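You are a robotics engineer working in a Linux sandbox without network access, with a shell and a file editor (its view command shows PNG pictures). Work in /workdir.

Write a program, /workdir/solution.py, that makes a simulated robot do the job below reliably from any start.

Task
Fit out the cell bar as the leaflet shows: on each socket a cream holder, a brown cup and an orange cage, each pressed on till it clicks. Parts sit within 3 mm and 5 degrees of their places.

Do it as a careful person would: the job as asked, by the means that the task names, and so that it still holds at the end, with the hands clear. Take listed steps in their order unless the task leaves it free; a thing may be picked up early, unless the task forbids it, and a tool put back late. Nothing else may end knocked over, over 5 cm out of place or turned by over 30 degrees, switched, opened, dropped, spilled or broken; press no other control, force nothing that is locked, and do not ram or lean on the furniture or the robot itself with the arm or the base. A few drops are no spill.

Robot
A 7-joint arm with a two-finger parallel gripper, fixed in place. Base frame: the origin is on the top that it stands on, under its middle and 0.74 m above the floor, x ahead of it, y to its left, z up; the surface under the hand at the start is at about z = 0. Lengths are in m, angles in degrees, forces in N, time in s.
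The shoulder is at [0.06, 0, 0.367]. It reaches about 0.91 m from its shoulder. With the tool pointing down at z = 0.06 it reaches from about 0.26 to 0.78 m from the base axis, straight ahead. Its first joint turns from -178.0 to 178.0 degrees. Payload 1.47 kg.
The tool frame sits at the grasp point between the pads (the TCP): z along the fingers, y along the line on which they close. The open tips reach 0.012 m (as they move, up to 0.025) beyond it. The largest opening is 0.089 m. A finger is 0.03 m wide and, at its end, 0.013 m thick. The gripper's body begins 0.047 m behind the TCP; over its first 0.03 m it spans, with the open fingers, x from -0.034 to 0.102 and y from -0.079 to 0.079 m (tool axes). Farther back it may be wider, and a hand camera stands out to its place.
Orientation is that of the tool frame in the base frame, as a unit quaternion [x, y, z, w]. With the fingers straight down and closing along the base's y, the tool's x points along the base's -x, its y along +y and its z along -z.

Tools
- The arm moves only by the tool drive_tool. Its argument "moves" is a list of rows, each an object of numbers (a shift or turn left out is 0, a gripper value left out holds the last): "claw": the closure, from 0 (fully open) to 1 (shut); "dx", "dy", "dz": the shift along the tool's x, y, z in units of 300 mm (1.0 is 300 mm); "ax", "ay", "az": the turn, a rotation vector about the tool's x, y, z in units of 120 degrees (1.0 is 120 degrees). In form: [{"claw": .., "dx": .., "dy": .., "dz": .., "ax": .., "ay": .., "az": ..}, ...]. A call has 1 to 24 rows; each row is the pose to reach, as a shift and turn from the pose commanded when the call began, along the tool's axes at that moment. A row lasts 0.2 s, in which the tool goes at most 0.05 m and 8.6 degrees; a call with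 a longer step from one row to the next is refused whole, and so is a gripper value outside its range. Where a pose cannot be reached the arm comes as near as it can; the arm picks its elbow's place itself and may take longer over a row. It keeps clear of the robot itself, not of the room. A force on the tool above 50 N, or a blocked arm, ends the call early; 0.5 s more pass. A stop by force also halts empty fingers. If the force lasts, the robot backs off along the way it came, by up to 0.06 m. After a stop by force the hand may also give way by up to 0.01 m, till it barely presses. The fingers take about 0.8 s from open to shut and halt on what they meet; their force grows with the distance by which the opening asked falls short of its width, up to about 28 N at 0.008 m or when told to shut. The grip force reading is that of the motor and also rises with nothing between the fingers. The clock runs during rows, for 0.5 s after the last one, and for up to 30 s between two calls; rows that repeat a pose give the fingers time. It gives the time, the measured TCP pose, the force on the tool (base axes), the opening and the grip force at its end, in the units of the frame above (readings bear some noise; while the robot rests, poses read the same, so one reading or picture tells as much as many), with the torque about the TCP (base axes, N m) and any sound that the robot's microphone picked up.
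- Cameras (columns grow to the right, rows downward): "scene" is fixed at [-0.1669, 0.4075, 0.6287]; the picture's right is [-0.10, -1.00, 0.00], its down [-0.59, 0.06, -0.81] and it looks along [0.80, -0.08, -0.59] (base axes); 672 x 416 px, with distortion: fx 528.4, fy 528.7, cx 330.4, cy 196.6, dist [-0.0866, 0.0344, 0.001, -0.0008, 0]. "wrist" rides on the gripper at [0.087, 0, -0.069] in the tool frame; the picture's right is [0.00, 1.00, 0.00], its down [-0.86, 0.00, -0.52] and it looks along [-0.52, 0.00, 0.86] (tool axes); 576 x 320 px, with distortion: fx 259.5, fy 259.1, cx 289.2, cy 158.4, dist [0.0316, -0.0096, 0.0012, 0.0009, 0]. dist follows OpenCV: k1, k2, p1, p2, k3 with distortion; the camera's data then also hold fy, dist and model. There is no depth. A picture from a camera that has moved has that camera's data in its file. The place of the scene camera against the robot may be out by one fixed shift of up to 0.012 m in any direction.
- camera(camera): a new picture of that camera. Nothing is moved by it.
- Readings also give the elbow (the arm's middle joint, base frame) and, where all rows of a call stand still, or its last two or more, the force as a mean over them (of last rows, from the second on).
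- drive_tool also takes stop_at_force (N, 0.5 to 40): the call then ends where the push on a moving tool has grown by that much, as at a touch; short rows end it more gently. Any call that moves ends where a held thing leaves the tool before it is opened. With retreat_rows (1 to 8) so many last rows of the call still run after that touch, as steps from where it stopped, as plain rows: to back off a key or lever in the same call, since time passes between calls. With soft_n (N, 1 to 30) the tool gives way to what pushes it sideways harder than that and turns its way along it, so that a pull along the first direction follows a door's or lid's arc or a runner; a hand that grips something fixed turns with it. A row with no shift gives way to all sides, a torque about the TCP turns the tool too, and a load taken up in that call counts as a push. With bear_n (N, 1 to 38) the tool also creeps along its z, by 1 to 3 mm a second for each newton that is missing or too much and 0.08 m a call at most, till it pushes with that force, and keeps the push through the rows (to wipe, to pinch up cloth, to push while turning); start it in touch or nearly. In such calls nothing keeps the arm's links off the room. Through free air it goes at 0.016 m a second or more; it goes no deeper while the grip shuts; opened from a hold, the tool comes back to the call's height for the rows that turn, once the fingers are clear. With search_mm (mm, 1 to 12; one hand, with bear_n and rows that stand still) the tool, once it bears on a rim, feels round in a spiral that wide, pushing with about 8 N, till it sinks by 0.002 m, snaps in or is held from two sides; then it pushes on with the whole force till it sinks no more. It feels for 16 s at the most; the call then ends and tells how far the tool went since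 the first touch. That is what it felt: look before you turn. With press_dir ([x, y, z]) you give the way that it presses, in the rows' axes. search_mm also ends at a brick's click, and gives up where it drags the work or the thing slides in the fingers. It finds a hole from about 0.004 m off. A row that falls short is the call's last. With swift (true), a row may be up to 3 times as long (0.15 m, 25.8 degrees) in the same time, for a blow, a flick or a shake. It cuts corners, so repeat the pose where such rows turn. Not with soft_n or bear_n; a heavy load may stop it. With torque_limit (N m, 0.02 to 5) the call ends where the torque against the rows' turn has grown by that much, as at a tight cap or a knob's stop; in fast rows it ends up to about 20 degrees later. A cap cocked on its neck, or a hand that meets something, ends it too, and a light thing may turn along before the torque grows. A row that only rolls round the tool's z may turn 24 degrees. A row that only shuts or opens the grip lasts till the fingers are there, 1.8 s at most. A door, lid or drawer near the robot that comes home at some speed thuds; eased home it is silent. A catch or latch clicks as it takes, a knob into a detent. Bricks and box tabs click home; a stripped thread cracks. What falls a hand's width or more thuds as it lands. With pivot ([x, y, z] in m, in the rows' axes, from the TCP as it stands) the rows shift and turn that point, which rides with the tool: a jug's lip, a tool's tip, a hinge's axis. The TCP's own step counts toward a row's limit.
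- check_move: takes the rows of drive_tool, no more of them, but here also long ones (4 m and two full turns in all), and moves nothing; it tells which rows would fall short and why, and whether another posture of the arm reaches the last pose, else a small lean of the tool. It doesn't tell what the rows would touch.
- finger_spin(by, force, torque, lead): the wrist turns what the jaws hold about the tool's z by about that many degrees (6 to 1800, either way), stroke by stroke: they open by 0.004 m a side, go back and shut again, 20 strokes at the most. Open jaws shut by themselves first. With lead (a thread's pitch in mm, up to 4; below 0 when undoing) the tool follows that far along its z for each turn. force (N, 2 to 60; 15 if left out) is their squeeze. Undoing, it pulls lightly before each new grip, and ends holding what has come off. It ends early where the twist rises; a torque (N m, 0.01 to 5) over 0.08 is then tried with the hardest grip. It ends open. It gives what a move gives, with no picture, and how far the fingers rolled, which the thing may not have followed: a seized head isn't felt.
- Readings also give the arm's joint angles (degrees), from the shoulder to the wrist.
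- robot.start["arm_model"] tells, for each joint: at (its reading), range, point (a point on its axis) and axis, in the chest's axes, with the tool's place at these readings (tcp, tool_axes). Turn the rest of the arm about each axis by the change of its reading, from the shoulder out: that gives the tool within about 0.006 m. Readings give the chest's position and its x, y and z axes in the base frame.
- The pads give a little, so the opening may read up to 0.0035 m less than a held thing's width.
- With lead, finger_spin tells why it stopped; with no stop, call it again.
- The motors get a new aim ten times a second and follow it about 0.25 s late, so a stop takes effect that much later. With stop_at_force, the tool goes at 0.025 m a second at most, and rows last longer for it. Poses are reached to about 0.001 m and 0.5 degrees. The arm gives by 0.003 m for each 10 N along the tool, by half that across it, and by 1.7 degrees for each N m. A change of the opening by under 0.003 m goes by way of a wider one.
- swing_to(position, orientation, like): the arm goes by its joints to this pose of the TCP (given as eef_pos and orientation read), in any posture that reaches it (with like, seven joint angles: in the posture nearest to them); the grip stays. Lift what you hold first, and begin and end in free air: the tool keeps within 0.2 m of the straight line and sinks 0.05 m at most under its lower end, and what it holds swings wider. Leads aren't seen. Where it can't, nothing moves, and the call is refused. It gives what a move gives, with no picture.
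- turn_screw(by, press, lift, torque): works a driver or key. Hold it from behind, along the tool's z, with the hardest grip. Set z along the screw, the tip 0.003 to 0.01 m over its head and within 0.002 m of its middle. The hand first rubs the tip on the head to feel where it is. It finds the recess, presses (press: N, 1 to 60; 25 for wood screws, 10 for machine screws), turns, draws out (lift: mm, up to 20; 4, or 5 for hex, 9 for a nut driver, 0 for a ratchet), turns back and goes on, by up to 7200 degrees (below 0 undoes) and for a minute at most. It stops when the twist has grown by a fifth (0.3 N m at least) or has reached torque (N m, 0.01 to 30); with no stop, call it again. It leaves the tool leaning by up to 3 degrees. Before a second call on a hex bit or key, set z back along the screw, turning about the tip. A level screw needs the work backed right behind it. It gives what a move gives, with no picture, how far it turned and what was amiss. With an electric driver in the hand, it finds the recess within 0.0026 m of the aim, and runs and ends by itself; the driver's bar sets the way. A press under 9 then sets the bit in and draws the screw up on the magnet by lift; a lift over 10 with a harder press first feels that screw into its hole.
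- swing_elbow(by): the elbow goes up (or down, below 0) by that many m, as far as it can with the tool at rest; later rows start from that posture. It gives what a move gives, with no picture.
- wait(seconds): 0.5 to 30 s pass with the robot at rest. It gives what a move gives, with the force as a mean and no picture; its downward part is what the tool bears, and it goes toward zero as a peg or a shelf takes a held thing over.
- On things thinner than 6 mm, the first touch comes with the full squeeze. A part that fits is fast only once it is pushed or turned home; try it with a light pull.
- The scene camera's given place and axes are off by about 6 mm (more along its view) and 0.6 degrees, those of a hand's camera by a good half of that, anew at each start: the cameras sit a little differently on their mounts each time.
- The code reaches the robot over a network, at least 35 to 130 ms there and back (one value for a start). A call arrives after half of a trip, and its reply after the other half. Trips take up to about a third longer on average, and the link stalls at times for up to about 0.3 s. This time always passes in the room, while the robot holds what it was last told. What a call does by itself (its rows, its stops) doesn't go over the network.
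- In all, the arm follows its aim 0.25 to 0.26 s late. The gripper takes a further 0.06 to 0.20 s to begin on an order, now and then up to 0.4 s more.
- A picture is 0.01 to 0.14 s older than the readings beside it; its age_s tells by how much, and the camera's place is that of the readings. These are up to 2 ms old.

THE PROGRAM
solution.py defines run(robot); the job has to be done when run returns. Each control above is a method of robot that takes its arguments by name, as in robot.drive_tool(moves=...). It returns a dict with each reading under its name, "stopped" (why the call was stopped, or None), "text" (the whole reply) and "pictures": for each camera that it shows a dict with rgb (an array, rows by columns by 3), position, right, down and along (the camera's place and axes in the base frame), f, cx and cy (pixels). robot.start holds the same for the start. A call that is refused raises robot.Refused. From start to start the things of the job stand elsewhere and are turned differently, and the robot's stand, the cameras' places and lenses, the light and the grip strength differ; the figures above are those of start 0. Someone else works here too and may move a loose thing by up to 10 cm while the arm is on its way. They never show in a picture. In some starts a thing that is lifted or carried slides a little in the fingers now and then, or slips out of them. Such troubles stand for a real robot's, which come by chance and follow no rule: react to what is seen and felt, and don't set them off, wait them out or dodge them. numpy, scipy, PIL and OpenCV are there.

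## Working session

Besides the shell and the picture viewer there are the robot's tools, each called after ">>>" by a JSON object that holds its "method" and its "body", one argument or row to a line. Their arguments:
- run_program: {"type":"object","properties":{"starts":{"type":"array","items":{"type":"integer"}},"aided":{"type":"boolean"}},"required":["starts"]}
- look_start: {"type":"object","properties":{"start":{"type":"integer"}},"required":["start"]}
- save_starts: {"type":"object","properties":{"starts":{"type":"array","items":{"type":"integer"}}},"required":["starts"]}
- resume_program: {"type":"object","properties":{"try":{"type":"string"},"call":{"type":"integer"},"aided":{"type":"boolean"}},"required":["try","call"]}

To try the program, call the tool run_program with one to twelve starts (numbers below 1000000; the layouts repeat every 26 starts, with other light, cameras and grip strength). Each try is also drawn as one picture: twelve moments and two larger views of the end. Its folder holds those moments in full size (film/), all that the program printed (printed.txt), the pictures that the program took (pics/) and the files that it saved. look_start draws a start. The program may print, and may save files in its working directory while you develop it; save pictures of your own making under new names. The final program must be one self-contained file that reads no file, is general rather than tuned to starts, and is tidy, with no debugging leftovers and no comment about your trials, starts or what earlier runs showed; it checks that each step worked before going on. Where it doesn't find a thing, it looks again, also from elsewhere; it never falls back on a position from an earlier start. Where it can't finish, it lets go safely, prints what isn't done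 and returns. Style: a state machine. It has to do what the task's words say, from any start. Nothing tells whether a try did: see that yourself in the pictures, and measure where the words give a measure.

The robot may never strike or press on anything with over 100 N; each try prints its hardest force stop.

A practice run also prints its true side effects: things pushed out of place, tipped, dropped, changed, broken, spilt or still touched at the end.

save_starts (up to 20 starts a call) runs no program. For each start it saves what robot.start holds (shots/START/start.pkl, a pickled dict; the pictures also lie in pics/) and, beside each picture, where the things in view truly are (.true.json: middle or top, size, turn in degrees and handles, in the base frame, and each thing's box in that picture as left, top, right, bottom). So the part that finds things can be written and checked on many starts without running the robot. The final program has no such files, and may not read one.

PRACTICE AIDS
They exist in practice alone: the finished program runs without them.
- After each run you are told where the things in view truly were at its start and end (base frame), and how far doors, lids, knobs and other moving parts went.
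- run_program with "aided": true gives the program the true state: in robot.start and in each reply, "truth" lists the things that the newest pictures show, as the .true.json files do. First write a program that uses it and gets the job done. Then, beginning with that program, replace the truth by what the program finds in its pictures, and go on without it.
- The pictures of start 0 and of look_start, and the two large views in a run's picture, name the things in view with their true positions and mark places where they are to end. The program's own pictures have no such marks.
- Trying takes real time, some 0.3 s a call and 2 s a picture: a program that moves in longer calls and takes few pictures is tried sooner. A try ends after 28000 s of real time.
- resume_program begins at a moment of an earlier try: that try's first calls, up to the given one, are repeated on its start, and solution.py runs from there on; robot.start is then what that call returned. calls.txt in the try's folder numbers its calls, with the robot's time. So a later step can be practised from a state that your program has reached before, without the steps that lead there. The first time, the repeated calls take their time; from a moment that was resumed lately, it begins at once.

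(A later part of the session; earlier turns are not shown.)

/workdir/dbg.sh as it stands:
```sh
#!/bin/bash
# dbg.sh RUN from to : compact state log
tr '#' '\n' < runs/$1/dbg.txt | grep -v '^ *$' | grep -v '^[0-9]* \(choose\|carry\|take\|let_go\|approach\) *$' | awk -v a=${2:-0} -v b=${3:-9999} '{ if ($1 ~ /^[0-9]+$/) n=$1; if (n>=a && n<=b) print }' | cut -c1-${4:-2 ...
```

>>> {"method": "run_program", "body": {
  "starts": [2,16,9,22,10,19]
}}

```text
start 2: the program ran to its end; ended at 262 s after 138 calls; force stops 0; side effects: none; picture: runs/032_start2/film.png
truly, at the start (base frame, m): cup holder middle [0.4, -0.165, 0.008], turned 106.0 degrees; cell cup middle [0.542, -0.171, 0.008], turned 106.0 degrees; queen cage middle [0.566, 0.072, 0.034], turned 57.0 degrees; cup holder middle [0.544, -0.11, 0.008], turned -92.0 degrees; cell cup middle [0.461, 0.071, 0.008], turned 21.0 degrees; queen cage middle [0.383, -0.078, 0.034], turned 127.0 degrees; cup holder middle [0.274, 0.097, 0.008], turned 162.0 degrees; cell cup middle [0.27, 0.049, 0.008], turned 110.0 degrees; queen cage middle [0.458, -0.168, 0.034], turned 171.0 degrees; cup holder middle [0.352, -0.166, 0.008], turned -96.0 degrees; queen cage middle [0.388, 0.068, 0.034], turned 132.0 degrees; cup holder middle [0.332, 0.102, 0.008], turned 99.0 degrees; cell cup middle [0.193, 0.11, 0.008], turned -166.0 degrees; queen cage middle [0.29, -0.188, 0.034], turned 171.0 degrees; cell bar leaflet middle [0.411, -0.333, 0.133], turned -180.0 degrees
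truly, at the end (base frame, m): cup holder middle [0.34, -0.025, 0.044], turned 127.0 degrees; cell cup middle [0.542, -0.171, 0.008], turned 106.0 degrees; queen cage middle [0.566, 0.072, 0.034], turned 57.0 degrees; cup holder middle [0.24, -0.025, 0.044], turned -43.0 degrees; cell cup middle [0.461, 0.071, 0.008], turned 21.0 degrees; queen cage middle [0.384, -0.081, 0.034], turned 123.0 degrees; cup holder middle [0.39, -0.025, 0.044], turned 63.0 degrees; cell cup middle [0.27, 0.049, 0.008], turned 110.0 degrees; queen cage middle [0.458, -0.168, 0.034], turned 171.0 degrees; cup holder middle [0.29, -0.025, 0.044], turned -76.0 degrees; cell cup middle [0.322, -0.091, 0.008], turned -133.0 degrees; queen cage middle [0.388, 0.068, 0.034], turned 132.0 degrees; cup holder middle [0.396, -0.062, 0.027], turned 139.0 degrees; cell cup middle [0.193, 0.11, 0.008], turned -166.0 degrees; queen cage middle [0.29, -0.188, 0.034], turned 171.0 degrees; cell bar leaflet middle [0.411, -0.333, 0.133], turned -180.0 degrees
!! faults {(0, 4): 'leaf', (0, 2): 'off', (1, 3): 'off', (2, 0): 'off'}
!! drop off holder
PRESS: the holder has slipped: the fingers are 0.0 mm apart
Not done: cup 1, cage 1, cup 2, cage 2, cup 3, cage 3, cup 4, cage 4, holder 5, cup 5, cage 5
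real 333 s cpu 45 s

start 16: the program ran to its end; ended at 822 s after 450 calls; force stops 0; side effects: none; picture: runs/032_start16/film.png
truly, at the start (base frame, m): cup holder middle [0.42, -0.222, 0.008], turned 16.0 degrees; cell cup middle [0.533, -0.136, 0.008], turned -72.0 degrees; queen cage middle [0.593, -0.052, 0.034], turned 0.0 degrees; cup holder middle [0.449, 0.009, 0.008], turned 126.0 degrees; cell cup middle [0.327, -0.136, 0.008], turned 26.0 degrees; queen cage middle [0.261, 0.037, 0.034], turned 42.0 degrees; cup holder middle [0.27, -0.152, 0.008], turned 111.0 degrees; cell cup middle [0.208, 0.015, 0.008], turned -10.0 degrees; queen cage middle [0.456, 0.054, 0.034], turned -168.0 degrees; cup holder middle [0.543, -0.085, 0.008], turned 14.0 degrees; cell cup middle [0.097, -0.15, 0.008], turned -164.0 degrees; queen cage middle [0.432, -0.152, 0.034], turned 89.0 degrees; cup holder middle [0.341, -0.014, 0.008], turned 30.0 degrees; cell cup middle [0.236, -0.241, 0.008], turned 1.0 degrees; queen cage middle [0.37, -0.2, 0.034], turned -14.0 degrees
truly, at the end (base frame, m): queen cage middle [0.24, -0.075, 0.065], turned -91.0 degrees; queen cage middle [0.34, -0.075, 0.065], turned 12.0 degrees; queen cage middle [0.29, -0.075, 0.065], turned 162.0 degrees; queen cage middle [0.44, -0.075, 0.065], turned 169.0 degrees; queen cage middle [0.39, -0.075, 0.065], turned 6.0 degrees; cell bar leaflet middle [0.324, -0.41, 0.133], turned 176.0 degrees
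!! faults {(0, 2): 'leaf', (0, 3): 'leaf', (1, 3): 'off', (2, 4): 'leaf'}
!! leaf holder 0.017 [ 0.332 -0.294  0.   ]
!! leaf holder 0.014 [ 0.282 -0.294  0.   ]
!! drop off cup
PRESS: the cup has slipped: the fingers are 0.0 mm apart
!! leaf cage 0.008 [ 0.332 -0.303  0.   ]
All five holders, cups and cages are on.
real 854 s cpu 91 s

start 9: the program ran to its end; ended at 996 s after 587 calls; force stops 0; side effects: none; picture: runs/032_start9/film.png
truly, at the start (base frame, m): cup holder middle [0.677, 0.205, 0.008], turned -38.0 degrees; cell cup middle [0.401, 0.236, 0.008], turned -37.0 degrees; queen cage middle [0.451, -0.047, 0.034], turned -56.0 degrees; cup holder middle [0.606, -0.006, 0.008], turned 115.0 degrees; cell cup middle [0.542, -0.052, 0.008], turned 2.0 degrees; queen cage middle [0.215, 0.063, 0.034], turned 80.0 degrees; cup holder middle [0.647, 0.044, 0.008], turned -135.0 degrees; cell cup middle [0.32, -0.041, 0.008], turned 69.0 degrees; queen cage middle [0.331, 0.181, 0.034], turned -21.0 degrees; cup holder middle [0.632, 0.175, 0.008], turned -55.0 degrees; cell cup middle [0.407, 0.135, 0.008], turned 13.0 degrees; queen cage middle [0.442, 0.007, 0.034], turned 7.0 degrees; cup holder middle [0.472, 0.223, 0.008], turned 137.0 degrees; cell cup middle [0.65, 0.114, 0.008], turned 128.0 degrees; queen cage middle [0.364, -0.035, 0.034], turned -13.0 degrees
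truly, at the end (base frame, m): queen cage middle [0.44, 0.075, 0.065], turned -36.0 degrees; queen cage middle [0.49, 0.075, 0.065], turned 59.0 degrees; cup holder middle [0.54, 0.075, 0.044], turned -40.0 degrees; queen cage middle [0.34, 0.075, 0.065], turned -40.0 degrees; cell cup middle [0.54, 0.075, 0.054], turned -147.0 degrees; queen cage middle [0.39, 0.075, 0.065], turned 25.0 degrees; queen cage middle [0.409, 0.014, 0.014], turned 112.0 degrees; cell bar leaflet middle [0.508, -0.227, 0.133], turned -173.0 degrees
!! faults {(0, 2): 'off', (0, 4): 'leaf', (1, 3): 'leaf', (2, 1): 'off'}
!! drop off holder
PRESS: the holder has slipped: the fingers are 0.0 mm apart
TAKE: the fingers closed to 0.2 mm, but not on a loose holder
!! leaf holder 0.014 [ 0.498 -0.116  0.   ]
!! leaf cup 0.014 [ 0.498 -0.116  0.   ]
!! drop off cage
PRESS: the cage has slipped: the fingers are 0.0 mm apart
APPROACH: there is no clear way for the arm
APPROACH: there is no clear way for the arm
APPROACH: there is no clear way for the arm
APPROACH: there is no clear way for the arm
APPROACH: there is no clear way for the arm
APPROACH: there is no clear way for the arm
APPROACH: there is no clear way for the arm
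APPROACH: there is no clear way for the arm
APPROACH: there is no clear way for the arm
Not done: cage 5
real 919 s cpu 97 s

start 22: the program ran to its end; ended at 1068 s after 614 calls; force stops 0; side effects: none; picture: runs/032_start22/film.png
truly, at the start (base frame, m): cup holder middle [0.604, 0.036, 0.008], turned -18.0 degrees; cell cup middle [0.651, 0.052, 0.008], turned -2.0 degrees; queen cage middle [0.387, -0.172, 0.034], turned -154.0 degrees; cup holder middle [0.528, -0.17, 0.008], turned 31.0 degrees; cell cup middle [0.553, -0.257, 0.008], turned 99.0 degrees; queen cage middle [0.37, 0.049, 0.034], turned 75.0 degrees; cup holder middle [0.677, -0.119, 0.008], turned -39.0 degrees; cell cup middle [0.326, -0.001, 0.008], turned -162.0 degrees; queen cage middle [0.434, 0.012, 0.034], turned 61.0 degrees; cup holder middle [0.251, -0.169, 0.008], turned -123.0 degrees; cell cup middle [0.676, -0.021, 0.008], turned -172.0 degrees; queen cage middle [0.535, 0.005, 0.034], turned 157.0 degrees; cup holder middle [0.52, 0.06, 0.008], turned -175.0 degrees; cell cup middle [0.445, 0.053, 0.008], turned -63.0 degrees; queen cage middle [0.449, -0.196, 0.034], turned -167.0 degrees
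truly, at the end (base frame, m): queen cage middle [0.49, -0.075, 0.065], turned -144.0 degrees; queen cage middle [0.44, -0.075, 0.065], turned 55.0 degrees; queen cage middle [0.54, -0.075, 0.065], turned -173.0 degrees; queen cage middle [0.34, -0.075, 0.065], turned 126.0 degrees; queen cage middle [0.39, -0.075, 0.065], turned -167.0 degrees; cell bar leaflet middle [0.516, -0.415, 0.133], turned -177.0 degrees
!! faults {(0, 3): 'off', (0, 2): 'off', (1, 0): 'leaf', (2, 4): 'leaf'}
TAKE: the fingers closed to 0.0 mm, but not on a loose holder
!! drop off holder
PRESS: the holder has slipped: the fingers are 0.0 mm apart
!! drop off holder
PRESS: the holder has slipped: the fingers are 0.2 mm apart
!! leaf cup 0.014 [ 0.505 -0.307  0.   ]
CARRY: the cup has slipped: the fingers are 0.0 mm apart
!! leaf cage 0.008 [ 0.505 -0.313  0.   ]
CARRY: a swing was stopped: the held thing left the tool; the commanded pose is now the measured one
All five holders, cups and cages are on.
real 1026 s cpu 87 s

start 10: the program ran to its end; ended at 1213 s after 538 calls; force stops 0; side effects: none; picture: runs/032_start10/film.png
truly, at the start (base frame, m): cup holder middle [0.315, 0.177, 0.008], turned -26.0 degrees; cell cup middle [0.403, 0.182, 0.008], turned -18.0 degrees; queen cage middle [0.466, 0.165, 0.034], turned 147.0 degrees; cup holder middle [0.421, -0.022, 0.008], turned -163.0 degrees; cell cup middle [0.328, -0.067, 0.008], turned 94.0 degrees; queen cage middle [0.586, 0.224, 0.034], turned -32.0 degrees; cup holder middle [0.437, -0.066, 0.008], turned 53.0 degrees; cell cup middle [0.55, -0.002, 0.008], turned -146.0 degrees; queen cage middle [0.661, 0.063, 0.034], turned 105.0 degrees; cup holder middle [0.365, 0.195, 0.008],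 turned 72.0 degrees; cell cup middle [0.602, -0.055, 0.008], turned 87.0 degrees; queen cage middle [0.368, -0.109, 0.034], turned -12.0 degrees; cup holder middle [0.606, 0.166, 0.008], turned -140.0 degrees; cell cup middle [0.473, 0.028, 0.008], turned -25.0 degrees; queen cage middle [0.3, -0.013, 0.034], turned 131.0 degrees; cell bar leaflet middle [0.338, -0.255, 0.133], turned -180.0 degrees
truly, at the end (base frame, m): cup holder middle [0.335, -0.145, 0.008], turned 34.0 degrees; cell cup middle [0.403, 0.182, 0.008], turned -18.0 degrees; queen cage middle [0.466, 0.165, 0.034], turned 147.0 degrees; cup holder middle [0.34, 0.075, 0.044], turned 87.0 degrees; cell cup middle [0.328, -0.067, 0.008], turned 94.0 degrees; queen cage middle [0.586, 0.224, 0.034], turned -32.0 degrees; cup holder middle [0.39, 0.075, 0.044], turned 92.0 degrees; cell cup middle [0.566, -0.016, 0.006], turned -131.0 degrees; queen cage middle [0.661, 0.063, 0.034], turned 105.0 degrees; cup holder middle [0.43, -0.035, 0.008], turned -95.0 degrees; cell cup middle [0.602, -0.055, 0.008], turned 87.0 degrees; queen cage middle [0.368, -0.109, 0.034], turned -12.0 degrees; cup holder middle [0.44, 0.075, 0.044], turned -140.0 degrees; cell cup middle [0.473, 0.028, 0.008], turned -25.0 degrees; queen cage middle [0.3, -0.013, 0.034], turned 131.0 degrees; cell bar leaflet middle [0.338, -0.255, 0.133], turned -180.0 degrees
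!! faults {(0, 1): 'leaf', (0, 3): 'off', (1, 2): 'leaf', (2, 3): 'off'}
!! leaf holder 0.014 [ 0.334 -0.145  0.   ]
!! drop off holder
PRESS: the holder has slipped: the fingers are 0.0 mm apart
PRESS: the holder did not click
PRESS: the holder did not click
PRESS: the holder did not click
PRESS: the holder did not click
PRESS: the holder did not click
PRESS: the holder did not click
PRESS: the holder did not click
PRESS: the holder did not click
PRESS: the holder did not click
PRESS: the holder did not click
PRESS: the holder did not click
Not done: cup 1, cage 1, cup 2, cage 2, cup 3, cage 3, holder 4, cup 4, cage 4, holder 5, cup 5, cage 5
real 1517 s cpu 76 s

start 19: the program ran to its end; ended at 705 s after 401 calls; force stops 0; side effects: none; picture: runs/032_start19/film.png
truly, at the start (base frame, m): cup holder middle [0.234, 0.538, 0.008], turned 73.0 degrees; cell cup middle [0.312, 0.704, 0.008], turned -139.0 degrees; queen cage middle [0.316, 0.456, 0.034], turned 53.0 degrees; cup holder middle [0.009, 0.381, 0.008], turned -116.0 degrees; cell cup middle [-0.024, 0.54, 0.008], turned 9.0 degrees; queen cage middle [0.388, 0.541, 0.034], turned -137.0 degrees; cup holder middle [0.093, 0.296, 0.008], turned 88.0 degrees; cell cup middle [0.007, 0.551, 0.008], turned 41.0 degrees; queen cage middle [0.344, 0.731, 0.034], turned -110.0 degrees; cup holder middle [0.19, 0.448, 0.008], turned -70.0 degrees; cell cup middle [-0.015, 0.469, 0.008], turned 24.0 degrees; queen cage middle [0.368, 0.619, 0.034], turned -24.0 degrees; cup holder middle [0.138, 0.665, 0.008], turned -10.0 degrees; cell cup middle [0.145, 0.367, 0.008], turned 153.0 degrees; queen cage middle [0.065, 0.559, 0.034], turned -115.0 degrees; cell bar leaflet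 middle [0.43, 0.34, 0.133], turned -125.0 degrees
truly, at the end (base frame, m): queen cage middle [0.152, 0.541, 0.065], turned 74.0 degrees; queen cage middle [0.081, 0.47, 0.065], turned -108.0 degrees; queen cage middle [0.222, 0.612, 0.065], turned -119.0 degrees; queen cage middle [0.187, 0.576, 0.065], turned 5.0 degrees; queen cage middle [0.116, 0.506, 0.065], turned -95.0 degrees; cell bar leaflet middle [0.437, 0.335, 0.133], turned -125.0 degrees
!! faults {(0, 2): 'off', (0, 1): 'leaf', (1, 4): 'leaf', (2, 2): 'leaf'}
!! leaf holder 0.017 [0.339 0.406 0.   ]
!! drop off holder
PRESS: the holder has slipped: the fingers are 0.0 mm apart
!! leaf cage 0.008 [0.346 0.401 0.   ]
All five holders, cups and cages are on.
real 723 s cpu 65 s
```

```bash
cd /workdir; ./dbg.sh 032_start2 60 140 | cut -c1-170; echo; ./dbg.sh 032_start9 430 510 | cut -c1-170; echo; ./dbg.sh 032_start10 40 290 | grep -v 'put_down *$\|recover *$\|search *$'| cut -c1-170
```

```text
63 recover  
66 inspect  
71 search  
75 search  
79 search  
83 search  
87 search  
91 search  
95 search  
98 search  
98 search  
103 search  
103 search  
  holder(0.400,-0.163,0.008 up) -> 2 tilt 0/0 x 0.000 cost 1.0  
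116 press miss [-0.4 -0.8 -0.2]  
  holder(0.274,0.098,0.008 up) -> 3 tilt -10/-10 x 0.004 cost 2.6  
131 press miss [ 0.  -0.8  0.1]  
138 choose No holder is to be found.
138 park  Not done: cup 1, cage 1, cup 2, cage 2, cup 3, cage 3, cup 4, cage 4, holder 5, cup 5, cage 5

437 press miss [-0.3 -0.2  0.3]  
  cage(0.408,0.014,0.013 ly24) -> None tilt -40/-40 x -0.014 cost 15.1  
444 approach APPROACH: there is no clear way for the arm
452 recover  
454 inspect  
  cage(0.408,0.014,0.013 ly24) -> None tilt -40/-40 x -0.014 cost 15.6  
459 approach APPROACH: there is no clear way for the arm
468 recover  
470 inspect  
  cage(0.408,0.014,0.013 ly24) -> None tilt -40/-40 x -0.014 cost 15.6  
475 approach APPROACH: there is no clear way for the arm
484 recover  
486 inspect  
  cage(0.408,0.014,0.013 ly24) -> None tilt -40/-40 x -0.014 cost 15.6  
491 approach APPROACH: there is no clear way for the arm
500 recover  
502 inspect  
  cage(0.408,0.014,0.013 ly24) -> None tilt -40/-40 x -0.014 cost 15.7  
507 approach APPROACH: there is no clear way for the arm

55 search +holder(0.334,-0.144,0.008 up?) 
59 study +holder(0.334,-0.144,0.008 up) -holder(0.334,-0.144,0.008 up?) 
  holder(0.437,-0.065,0.008 up) -> 1 tilt 0/0 x 0.000 cost 0.3  
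75 press miss [ 0.4 -0.2 -0.3]  
  holder(0.605,0.167,0.008 up) -> 2 tilt 0/0 x 0.000 cost 0.1  
89 press miss [ 0.7 -0.4 -0.2]  
  holder(0.365,0.196,0.008 up) -> 3 tilt 0/0 x 0.000 cost 0.0  
104 press 
!! drop off holder
PRESS: the holder has slipped: the fingers are 0.0 mm apart
113 inspect +holder(0.536,0.012,0.008 up?) +cup(0.567,-0.017,0.006 ly149?) -cup(0.549,-0.001,0.007 up) 
118 study +holder(0.536,0.011,0.008 up) -holder(0.536,0.012,0.008 up?) 
  holder(0.536,0.011,0.008 up) -> 3 tilt 0/0 x 0.000 cost 1.4  
135 press PRESS: the holder did not click
156 study +holder(0.429,-0.035,0.008 up) -holder(0.429,-0.035,0.008 up?) 
  holder(0.429,-0.035,0.008 up) -> 3 tilt 0/0 x 0.000 cost 0.1  
174 press PRESS: the holder did not click
195 study +holder(0.430,-0.033,0.008 up) -holder(0.431,-0.033,0.008 up?) 
  holder(0.430,-0.033,0.008 up) -> 3 tilt 0/0 x 0.000 cost 0.0  
213 press PRESS: the holder did not click
233 study +holder(0.429,-0.036,0.008 up) -holder(0.429,-0.036,0.008 up?) 
  holder(0.429,-0.036,0.008 up) -> 3 tilt 0/0 x 0.000 cost 0.1  
251 press PRESS: the holder did not click
271 study +holder(0.428,-0.033,0.008 up) -holder(0.429,-0.034,0.008 up?) 
  holder(0.428,-0.033,0.008 up) -> 3 tilt 0/0 x 0.000 cost 0.0  
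289 press PRESS: the holder did not click
```

```bash
cd /workdir; ls; wc -l src/*.py
```

```text
S0.npy
_sol.py
ba0.py
ba1.py
batch.sh
cal.pkl
cal0.npy
cal2.pkl
calls.py
crops.py
dbg.sh
exp
layouts.pkl
lib.py
mk.sh
mont.py
pics
runs
shots
show.py
show2.py
showc.py
solution.py
src
src_v1
src_v2
src_v3
start0
sub.py
summ.py
t1.py
t10.py
t11.py
t12.py
t13.py
t14.py
t15.py
t16.py
t17.py
t18.py
t19.py
t2.py
t20.py
t21.py
t22.py
t23.py
t24.py
t25.py
t26.py
t27.py
t28.py
t29.py
t3.py
t30.py
t31.py
t32.py
t33.py
t34.py
t35.py
t36.py
t37.py
t38.py
t39.py
t4.py
t40.py
t5.py
t6.py
t7.py
t8.py
t9.py
tr.py
v
vis0.py
  104 src/10_head.py
  197 src/20_view.py
   89 src/30_arm.py
  113 src/40_world.py
   92 src/45_edges.py
  202 src/46_find.py
  186 src/50_hand.py
  230 src/60_plan.py
  348 src/70_job.py
 1561 total
```

```bash
cd /workdir; cat src/70_job.py
```

```text
# ---------------------------------------------------------------- the job

class State(Enum):
    FIND_BAR = auto()     # get the bar's rough place
    SURVEY = auto()       # measure the bar, the camera's mounting and the parts
    CHOOSE = auto()       # decide what comes next
    SEARCH = auto()       # look over the table for a missing part
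    STUDY = auto()        # look at a part from all sides
    APPROACH = auto()     # go over the part and check that it is there
    TAKE = auto()
    CARRY = auto()
    PRESS = auto()        # press the part on till it clicks
    PUT_DOWN = auto()     # stand the part on the table instead
    LET_GO = auto()
    INSPECT = auto()      # check what the sockets carry
    PUSH_HOME = auto()    # press on a part that sits loosely on its socket
    RECOVER = auto()
    PARK = auto()
    DONE = auto()


MOST_ROUNDS = 110         # choices in all; a job without trouble takes 19
MOST_SETBACKS = 12


class Job:
    """The state machine: each state is a method that gives the next state."""

    def __init__(self, robot):
        self.robot = robot
        self.world = World()
        self.hand = Hand(robot, self.world)
        self.planner = Planner(self.hand, self.world)
        self.surveyed = False
        self.level = 0            # which kind of part is being fitted
        self.errand = None
        self.place = None         # where the held part is to go
        self.way_out = None       # the free position from which the hand came down
        self.suspect = None       # the part to study
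        self.loose = {}           # the sockets whose parts have to be pushed home, and whether they still have to click
        self.lookouts = []        # the places not yet searched
        self.rounds = 0
        self.setbacks = 0

    def run(self):
        state = State.FIND_BAR
        while state is not State.DONE:
            try:
                state = getattr(self, state.name.lower())()
            except Trouble as trouble:
                print(f"{state.name}: {trouble}")
                self.setbacks += 1
                state = State.DONE if state is State.PARK else State.RECOVER if self.setbacks < MOST_SETBACKS + 3 else State.PARK
        self.report()

    def report(self):
        missing = [f"{kind.name} {index + 1}" for index, count in enumerate(self.world.fitted)
                   for kind in KINDS[count - (index in self.loose):]]
        print("Not done: " + ", ".join(missing) if missing else "All five holders, cups and cages are on.")

    # ------------------------------------------------------------ looking

    def pictures(self, wishes):
        """Pictures from those of the vantages (target, distance, yaw, tilt) that the arm can get to."""
        pictures = []
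        for pose in filter(None, (self.hand.vantage(*wish) for wish in wishes)):
            if self.hand.travel(pose):
                self.hand.set_gap(FULL_GAP)
                pictures.append(self.hand.picture())
        return pictures

    def views(self, wishes):
        views = [self.hand.view(picture, self.world.bar) for picture in self.pictures(wishes)]
        if not views:
            raise Trouble("the arm cannot get to where it has to look")
        return views

    def round_trip(self, target, start, turns):
        """Yaws at these turns from `start`, in the order that is the shortest for the wrist."""
        return sorted(np.add(start, turns), key=lambda yaw: self.hand.pose.joints[6] * wrap(yaw - bearing(target)))

    def plan_search(self):
        """Spreads lookouts over the table, the nearest to the bar first."""
        self.lookouts = []
        for spot in sorted(self.world.table, key=lambda spot: apart(spot, self.world.bar.origin)):
            if all(apart(spot, other) > 0.17 for other in self.lookouts) and np.hypot(*spot[:2]) < 0.85:
                self.lookouts.append(spot)

    def find_bar(self):
        hand, world = self.hand, self.world
        world.bar = None
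        hand.rise(0.34)
        if self.setbacks % 6:
            outward = (0, 50, -50, 100, -100)[self.setbacks % 6 - 1]
            view = self.views([(0.45 * heading(outward), 0.5, outward, 20)])[0]
        else:
            view = View(self.robot.camera(camera="scene")["pictures"]["scene"])
        world.bar = spot_bar(view)
        if not world.bar:
            raise Trouble("the bar is not to be seen")
        world.leaflet = spot_leaflet([view], world.bar, 0.5, np.arange(0, 360, 4)) or world.leaflet
        hand.straighten()
        return State.SURVEY

    def survey(self):
        hand, world = self.hand, self.world
        middle, ahead = world.bar.origin, world.along_bar()
        yaws = self.round_trip(middle, ahead, (-90, 0, 90, 160))
        high = self.pictures([(middle + heading(ahead) * shift, 0.42, yaw, 20) for shift, yaw in zip((-0.05, 0, 0.05, 0), yaws)])
        views = [hand.view(picture) for picture in high]
        bars = [bar for view in views if (bar := find_sockets(view, world.bar))]
        if len(bars) < 2:
            raise Trouble("the sockets are not to be seen")
        rough = Frame(np.median([bar.origin for bar in bars], axis=0), np.median([bar.angle for bar in bars]))
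        hand.mount, world.bar = calibrate(views, rough, hand.mount)
        leaflet = spot_leaflet(views, world.bar, 0.5, np.arange(0, 360, 4))
        if leaflet:
            world.leaflet, world.leaflet_doubt = leaflet, 0.008
        sides = np.repeat(self.round_trip(middle, ahead, (-90, 90)), 2)
        low = self.pictures([(world.bar.origin + heading(ahead) * shift, 0.24, yaw, 20)
                             for shift, yaw in zip((-0.1, 0.1, 0.1, -0.1), sides)])
        hand.mount, world.bar = calibrate([hand.view(picture) for picture in high + low], world.bar, hand.mount)
        views = [hand.view(picture, world.bar) for picture in high + low]
        update_parts(views, world)
        world.table = find_table(views, world)
        for part in world.parts:
            part.doubtful = not part.upright or world.floor(part.centre) > 0
        self.surveyed = True
        self.plan_search()
        return State.CHOOSE

    def search(self):
        target = self.lookouts.pop(0)
        pictures = self.pictures([(target, 0.28, yaw, 20) for yaw in self.round_trip(target, bearing(target), (-45, 45))])
        if pictures:
            update_parts([self.hand.view(picture, self.world.bar) for picture in pictures], self.world)
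        return State.CHOOSE

    def study(self):
        world, place = self.world, self.suspect.centre
        try:
            views = self.views([(place, 0.2, yaw, -10) for yaw in self.round_trip(place, bearing(place), (-135, -45, 45, 135))])
        finally:
            world.parts = [part for part in world.parts if not part.doubtful or apart(part.centre, place) > 0.04]
        update_parts(views, world)
        for part in world.parts:
            if part.doubtful and apart(part.centre, place) < 0.04:
                part.doubtful, part.studied = False, True
        return State.CHOOSE

    def inspect(self):
        world, kind = self.world, KINDS[self.level]
        middle, self.errand = world.bar.origin + 0.05 * UP, None
        views = self.views([(middle, 0.26, yaw, 20) for yaw in self.round_trip(middle, world.along_bar(), (-90, 90))])
        for index, count in enumerate(world.fitted):
            cage = cage_on_socket(views, world, index) if count == self.level and kind is CAGE else None
            if cage and cage.axis[2] < np.cos(np.radians(10)):
                return self.unseat(cage)
            if cage or (count == self.level and shows_on_socket(views, world, index, kind)):
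                world.fitted[index] += 1
                self.loose[index] = True
            elif count and shows_on_socket(views, world, index, KINDS[count - 1]) is False:
                world.fitted[index] -= 1
                self.level = min(world.fitted)
                self.loose.pop(index, None)
                raise Trouble(f"{KINDS[count - 1].name} {index + 1} is not on its socket")
        update_parts(views, world)
        if min(world.fitted) > self.level and not self.loose:
            self.level += 1
            self.plan_search()
        return State.CHOOSE

    # ------------------------------------------------------------ working

    def choose(self):
        world, self.errand = self.world, None
        self.rounds += 1
        if self.level == len(KINDS) or self.rounds > MOST_ROUNDS or self.setbacks >= MOST_SETBACKS:
            return State.PARK
        if not self.surveyed:
            return State.FIND_BAR
        if self.hand.heard_pop:
            self.hand.heard_pop, self.loose = False, {index: False for index, count in enumerate(world.fitted) if count} | self.loose
            return State.INSPECT
        if self.loose:
            return State.PUSH_HOME
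        kind = KINDS[self.level]
        bare = [index for index, count in enumerate(world.fitted) if count == self.level]
        parts = [part for part in world.parts if part.kind is kind]
        if not bare:
            return State.INSPECT
        self.suspect = next((part for part in parts if part.doubtful), None)
        parts = [part for part in parts if not part.doubtful]
        if len(parts) < len(bare) and (self.suspect or self.lookouts):
            return State.STUDY if self.suspect else State.SEARCH
        if not parts:
            print(f"No {kind.name} is to be found.")
            return State.PARK
        index = min(bare, key=lambda k: apart(world.socket(k), self.hand.linkage.shoulder))
        self.errand = self.planner.errand(parts, index)
        if not self.errand:
            for part in parts:
                part.doubtful = True
            self.setbacks += 2
            raise Trouble(f"there is no way to bring a {kind.name} to socket {index + 1}")
        return State.APPROACH

    def approach(self):
        hand, errand = self.hand, self.errand
        hand.set_gap(min(hand.gap, open_gap(errand.load)))
        hand.go(errand.hover)
        hand.set_gap(open_gap(errand.load))
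        update_parts([hand.view(hand.picture(), self.world.bar)], self.world, errand.part)
        if errand.part not in self.world.parts or errand.part.doubtful:
            return State.CHOOSE
        self.errand = self.planner.take(errand.part, errand.load, errand.pose.axes[None], 0, errand.tilt, errand.index)
        return State.TAKE if self.errand else State.CHOOSE

    def take(self):
        hand, errand = self.hand, self.errand
        part, load = errand.part, errand.load
        part.doubtful, self.way_out = True, errand.hover.position
        if not hand.reach(errand.pose.position, errand.pose.axes[:, 2]):
            raise Trouble("the hand met something on its way down")
        hand.set_gap(0)
        held = Part(part.kind, ((part.centre - hand.pose.position) @ hand.pose.axes) * [1, 0, 1], load.axis)
        if abs(hand.gap - width(load)) > 0.0017:      # what is held askew is put down again, if it comes up freely
            closed, errand.index = hand.gap, None
            if closed < CUP.radius or not hand.line(hand.aim.position + 0.008 * UP, stop_at_force=4):
                hand.set_gap(open_gap(load))
                raise Trouble(f"the fingers closed to {1000 * closed:.1f} mm, but not on a loose {part.kind.name}")
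        self.world.parts.remove(part)
        hand.hold(held)
        self.leave()
        return State.CARRY

    def leave(self):
        """Goes back to the free position from which the hand came down."""
        if self.way_out is not None and not self.hand.line(self.way_out, 0.02):
            raise Trouble(f"the way up was stopped: {self.hand.reply['stopped']}")
        self.way_out = None

    def carry(self):
        hand, errand, load = self.hand, self.errand, self.hand.load
        hand.check_hold()
        seatings = errand.index is not None and self.planner.seatings(load, errand.tilt, errand.index)
        if seatings:
            self.place, above = self.world.socket(errand.index), seatings[0][0]
        else:
            errand.index = None
            self.place, above = self.planner.clearing(load, errand.tilt, hand.pose.position)
        hand.go(above)
        hand.check_hold()
        self.way_out = above.position
        return State.PUT_DOWN if errand.index is None else State.PRESS

    def press(self):
        hand, kind = self.hand, self.hand.load.kind
        ready = at_height(self.place, kind.meets + 0.008) - to_lowest(hand.load, hand.pose.axes)
        for spiral in (4, 9):
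            if not hand.reach(ready, -UP) and hand.pose.position[2] > ready[2] + 0.012:
                raise Trouble(f"the {kind.name} was stopped on its way down: {hand.reply['stopped']}")
            hand.check_hold()
            if hand.bear(search_mm=spiral):
                hand.bear(rows=5)
                self.world.fitted[self.errand.index] += 1
                return State.LET_GO
            hand.line(at_height(hand.aim.position, ready[2] + 0.012), 0.005)
        raise Trouble(f"the {kind.name} did not click")

    def put_down(self):
        hand = self.hand
        rest = self.place - to_lowest(hand.load, hand.pose.axes)
        if hand.reach(rest + 0.008 * UP, -UP):
            hand.line(hand.aim.position - 0.018 * UP, 0.001, stop_at_force=2)
        self.world.parts.append(hand.pose.carries(hand.load).settled())
        self.world.handled.add(hand.load.kind)
        return State.LET_GO

    def let_go(self):
        hand = self.hand
        load, hand.load = hand.load, None
        hand.set_gap(open_gap(load))
        self.leave()
        if self.errand.index is None:
            hand.set_gap(0)
            if hand.gap > EMPTY:
                hand.hold(load)
                raise Trouble(f"the {load.kind.name} has come up with the fingers")
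        return State.CHOOSE

    def push_home(self):
        hand, world, index = self.hand, self.world, min(self.loose)
        kind = KINDS[world.fitted[index] - 1]
        above, load = self.planner.pushing(kind, index)
        hand.set_gap(0)
        hand.go(above)
        self.way_out = above.position
        hand.reach(at_height(world.socket(index), kind.meets + 0.004) - to_lowest(load, above.axes), -UP)
        clicked = hand.bear()
        foot = (hand.pose.position + to_lowest(load, above.axes))[2]
        self.leave()
        has_to_click = self.loose.pop(index)
        if clicked or (not has_to_click and abs(foot - kind.seat) < 0.0015):
            return State.CHOOSE
        world.fitted[index] -= 1
        self.level = min(world.fitted)
        if foot < kind.seat - 0.0015:
            raise Trouble(f"{kind.name} {index + 1} is not on its socket")
        return self.unseat(Part(kind, world.socket(index) + UP * (foot + kind.height / 2 + 0.002), doubtful=False, studied=True))

    def unseat(self, part):
        """Sets out to take a part that sits badly off its socket."""
        print(f"A {part.kind.name} sits badly on its socket.")
        self.setbacks += 1
        self.world.parts = [other for other in self.world.parts if apart(other.centre, part.centre) > 0.02] + [part]
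        self.errand = self.planner.unseating(part)
        return State.APPROACH if self.errand else State.PARK

    def recover(self):
        hand = self.hand
        hand.wait(2)
        hand.line(hand.aim.position + 0.002 * UP)       # the first move after a loss is stopped at once
        self.leave()
        if not self.surveyed:
            return State.CHOOSE
        self.plan_search()
        self.world.handled.add(KINDS[self.level])
        if hand.load and hand.gap > EMPTY:
            hand.hold(hand.load)
            self.errand.index = None
            return State.CARRY
        hand.load = None
        return State.INSPECT if self.errand else State.CHOOSE

    def park(self):
        hand = self.hand
        if hand.load:
            hand.line(at_height(hand.aim.position, 0.02), stop_at_force=2)
            hand.set_gap(open_gap(hand.load))
        hand.rise(0.25)
        return State.DONE


def run(robot):
    Job(robot).run()
```

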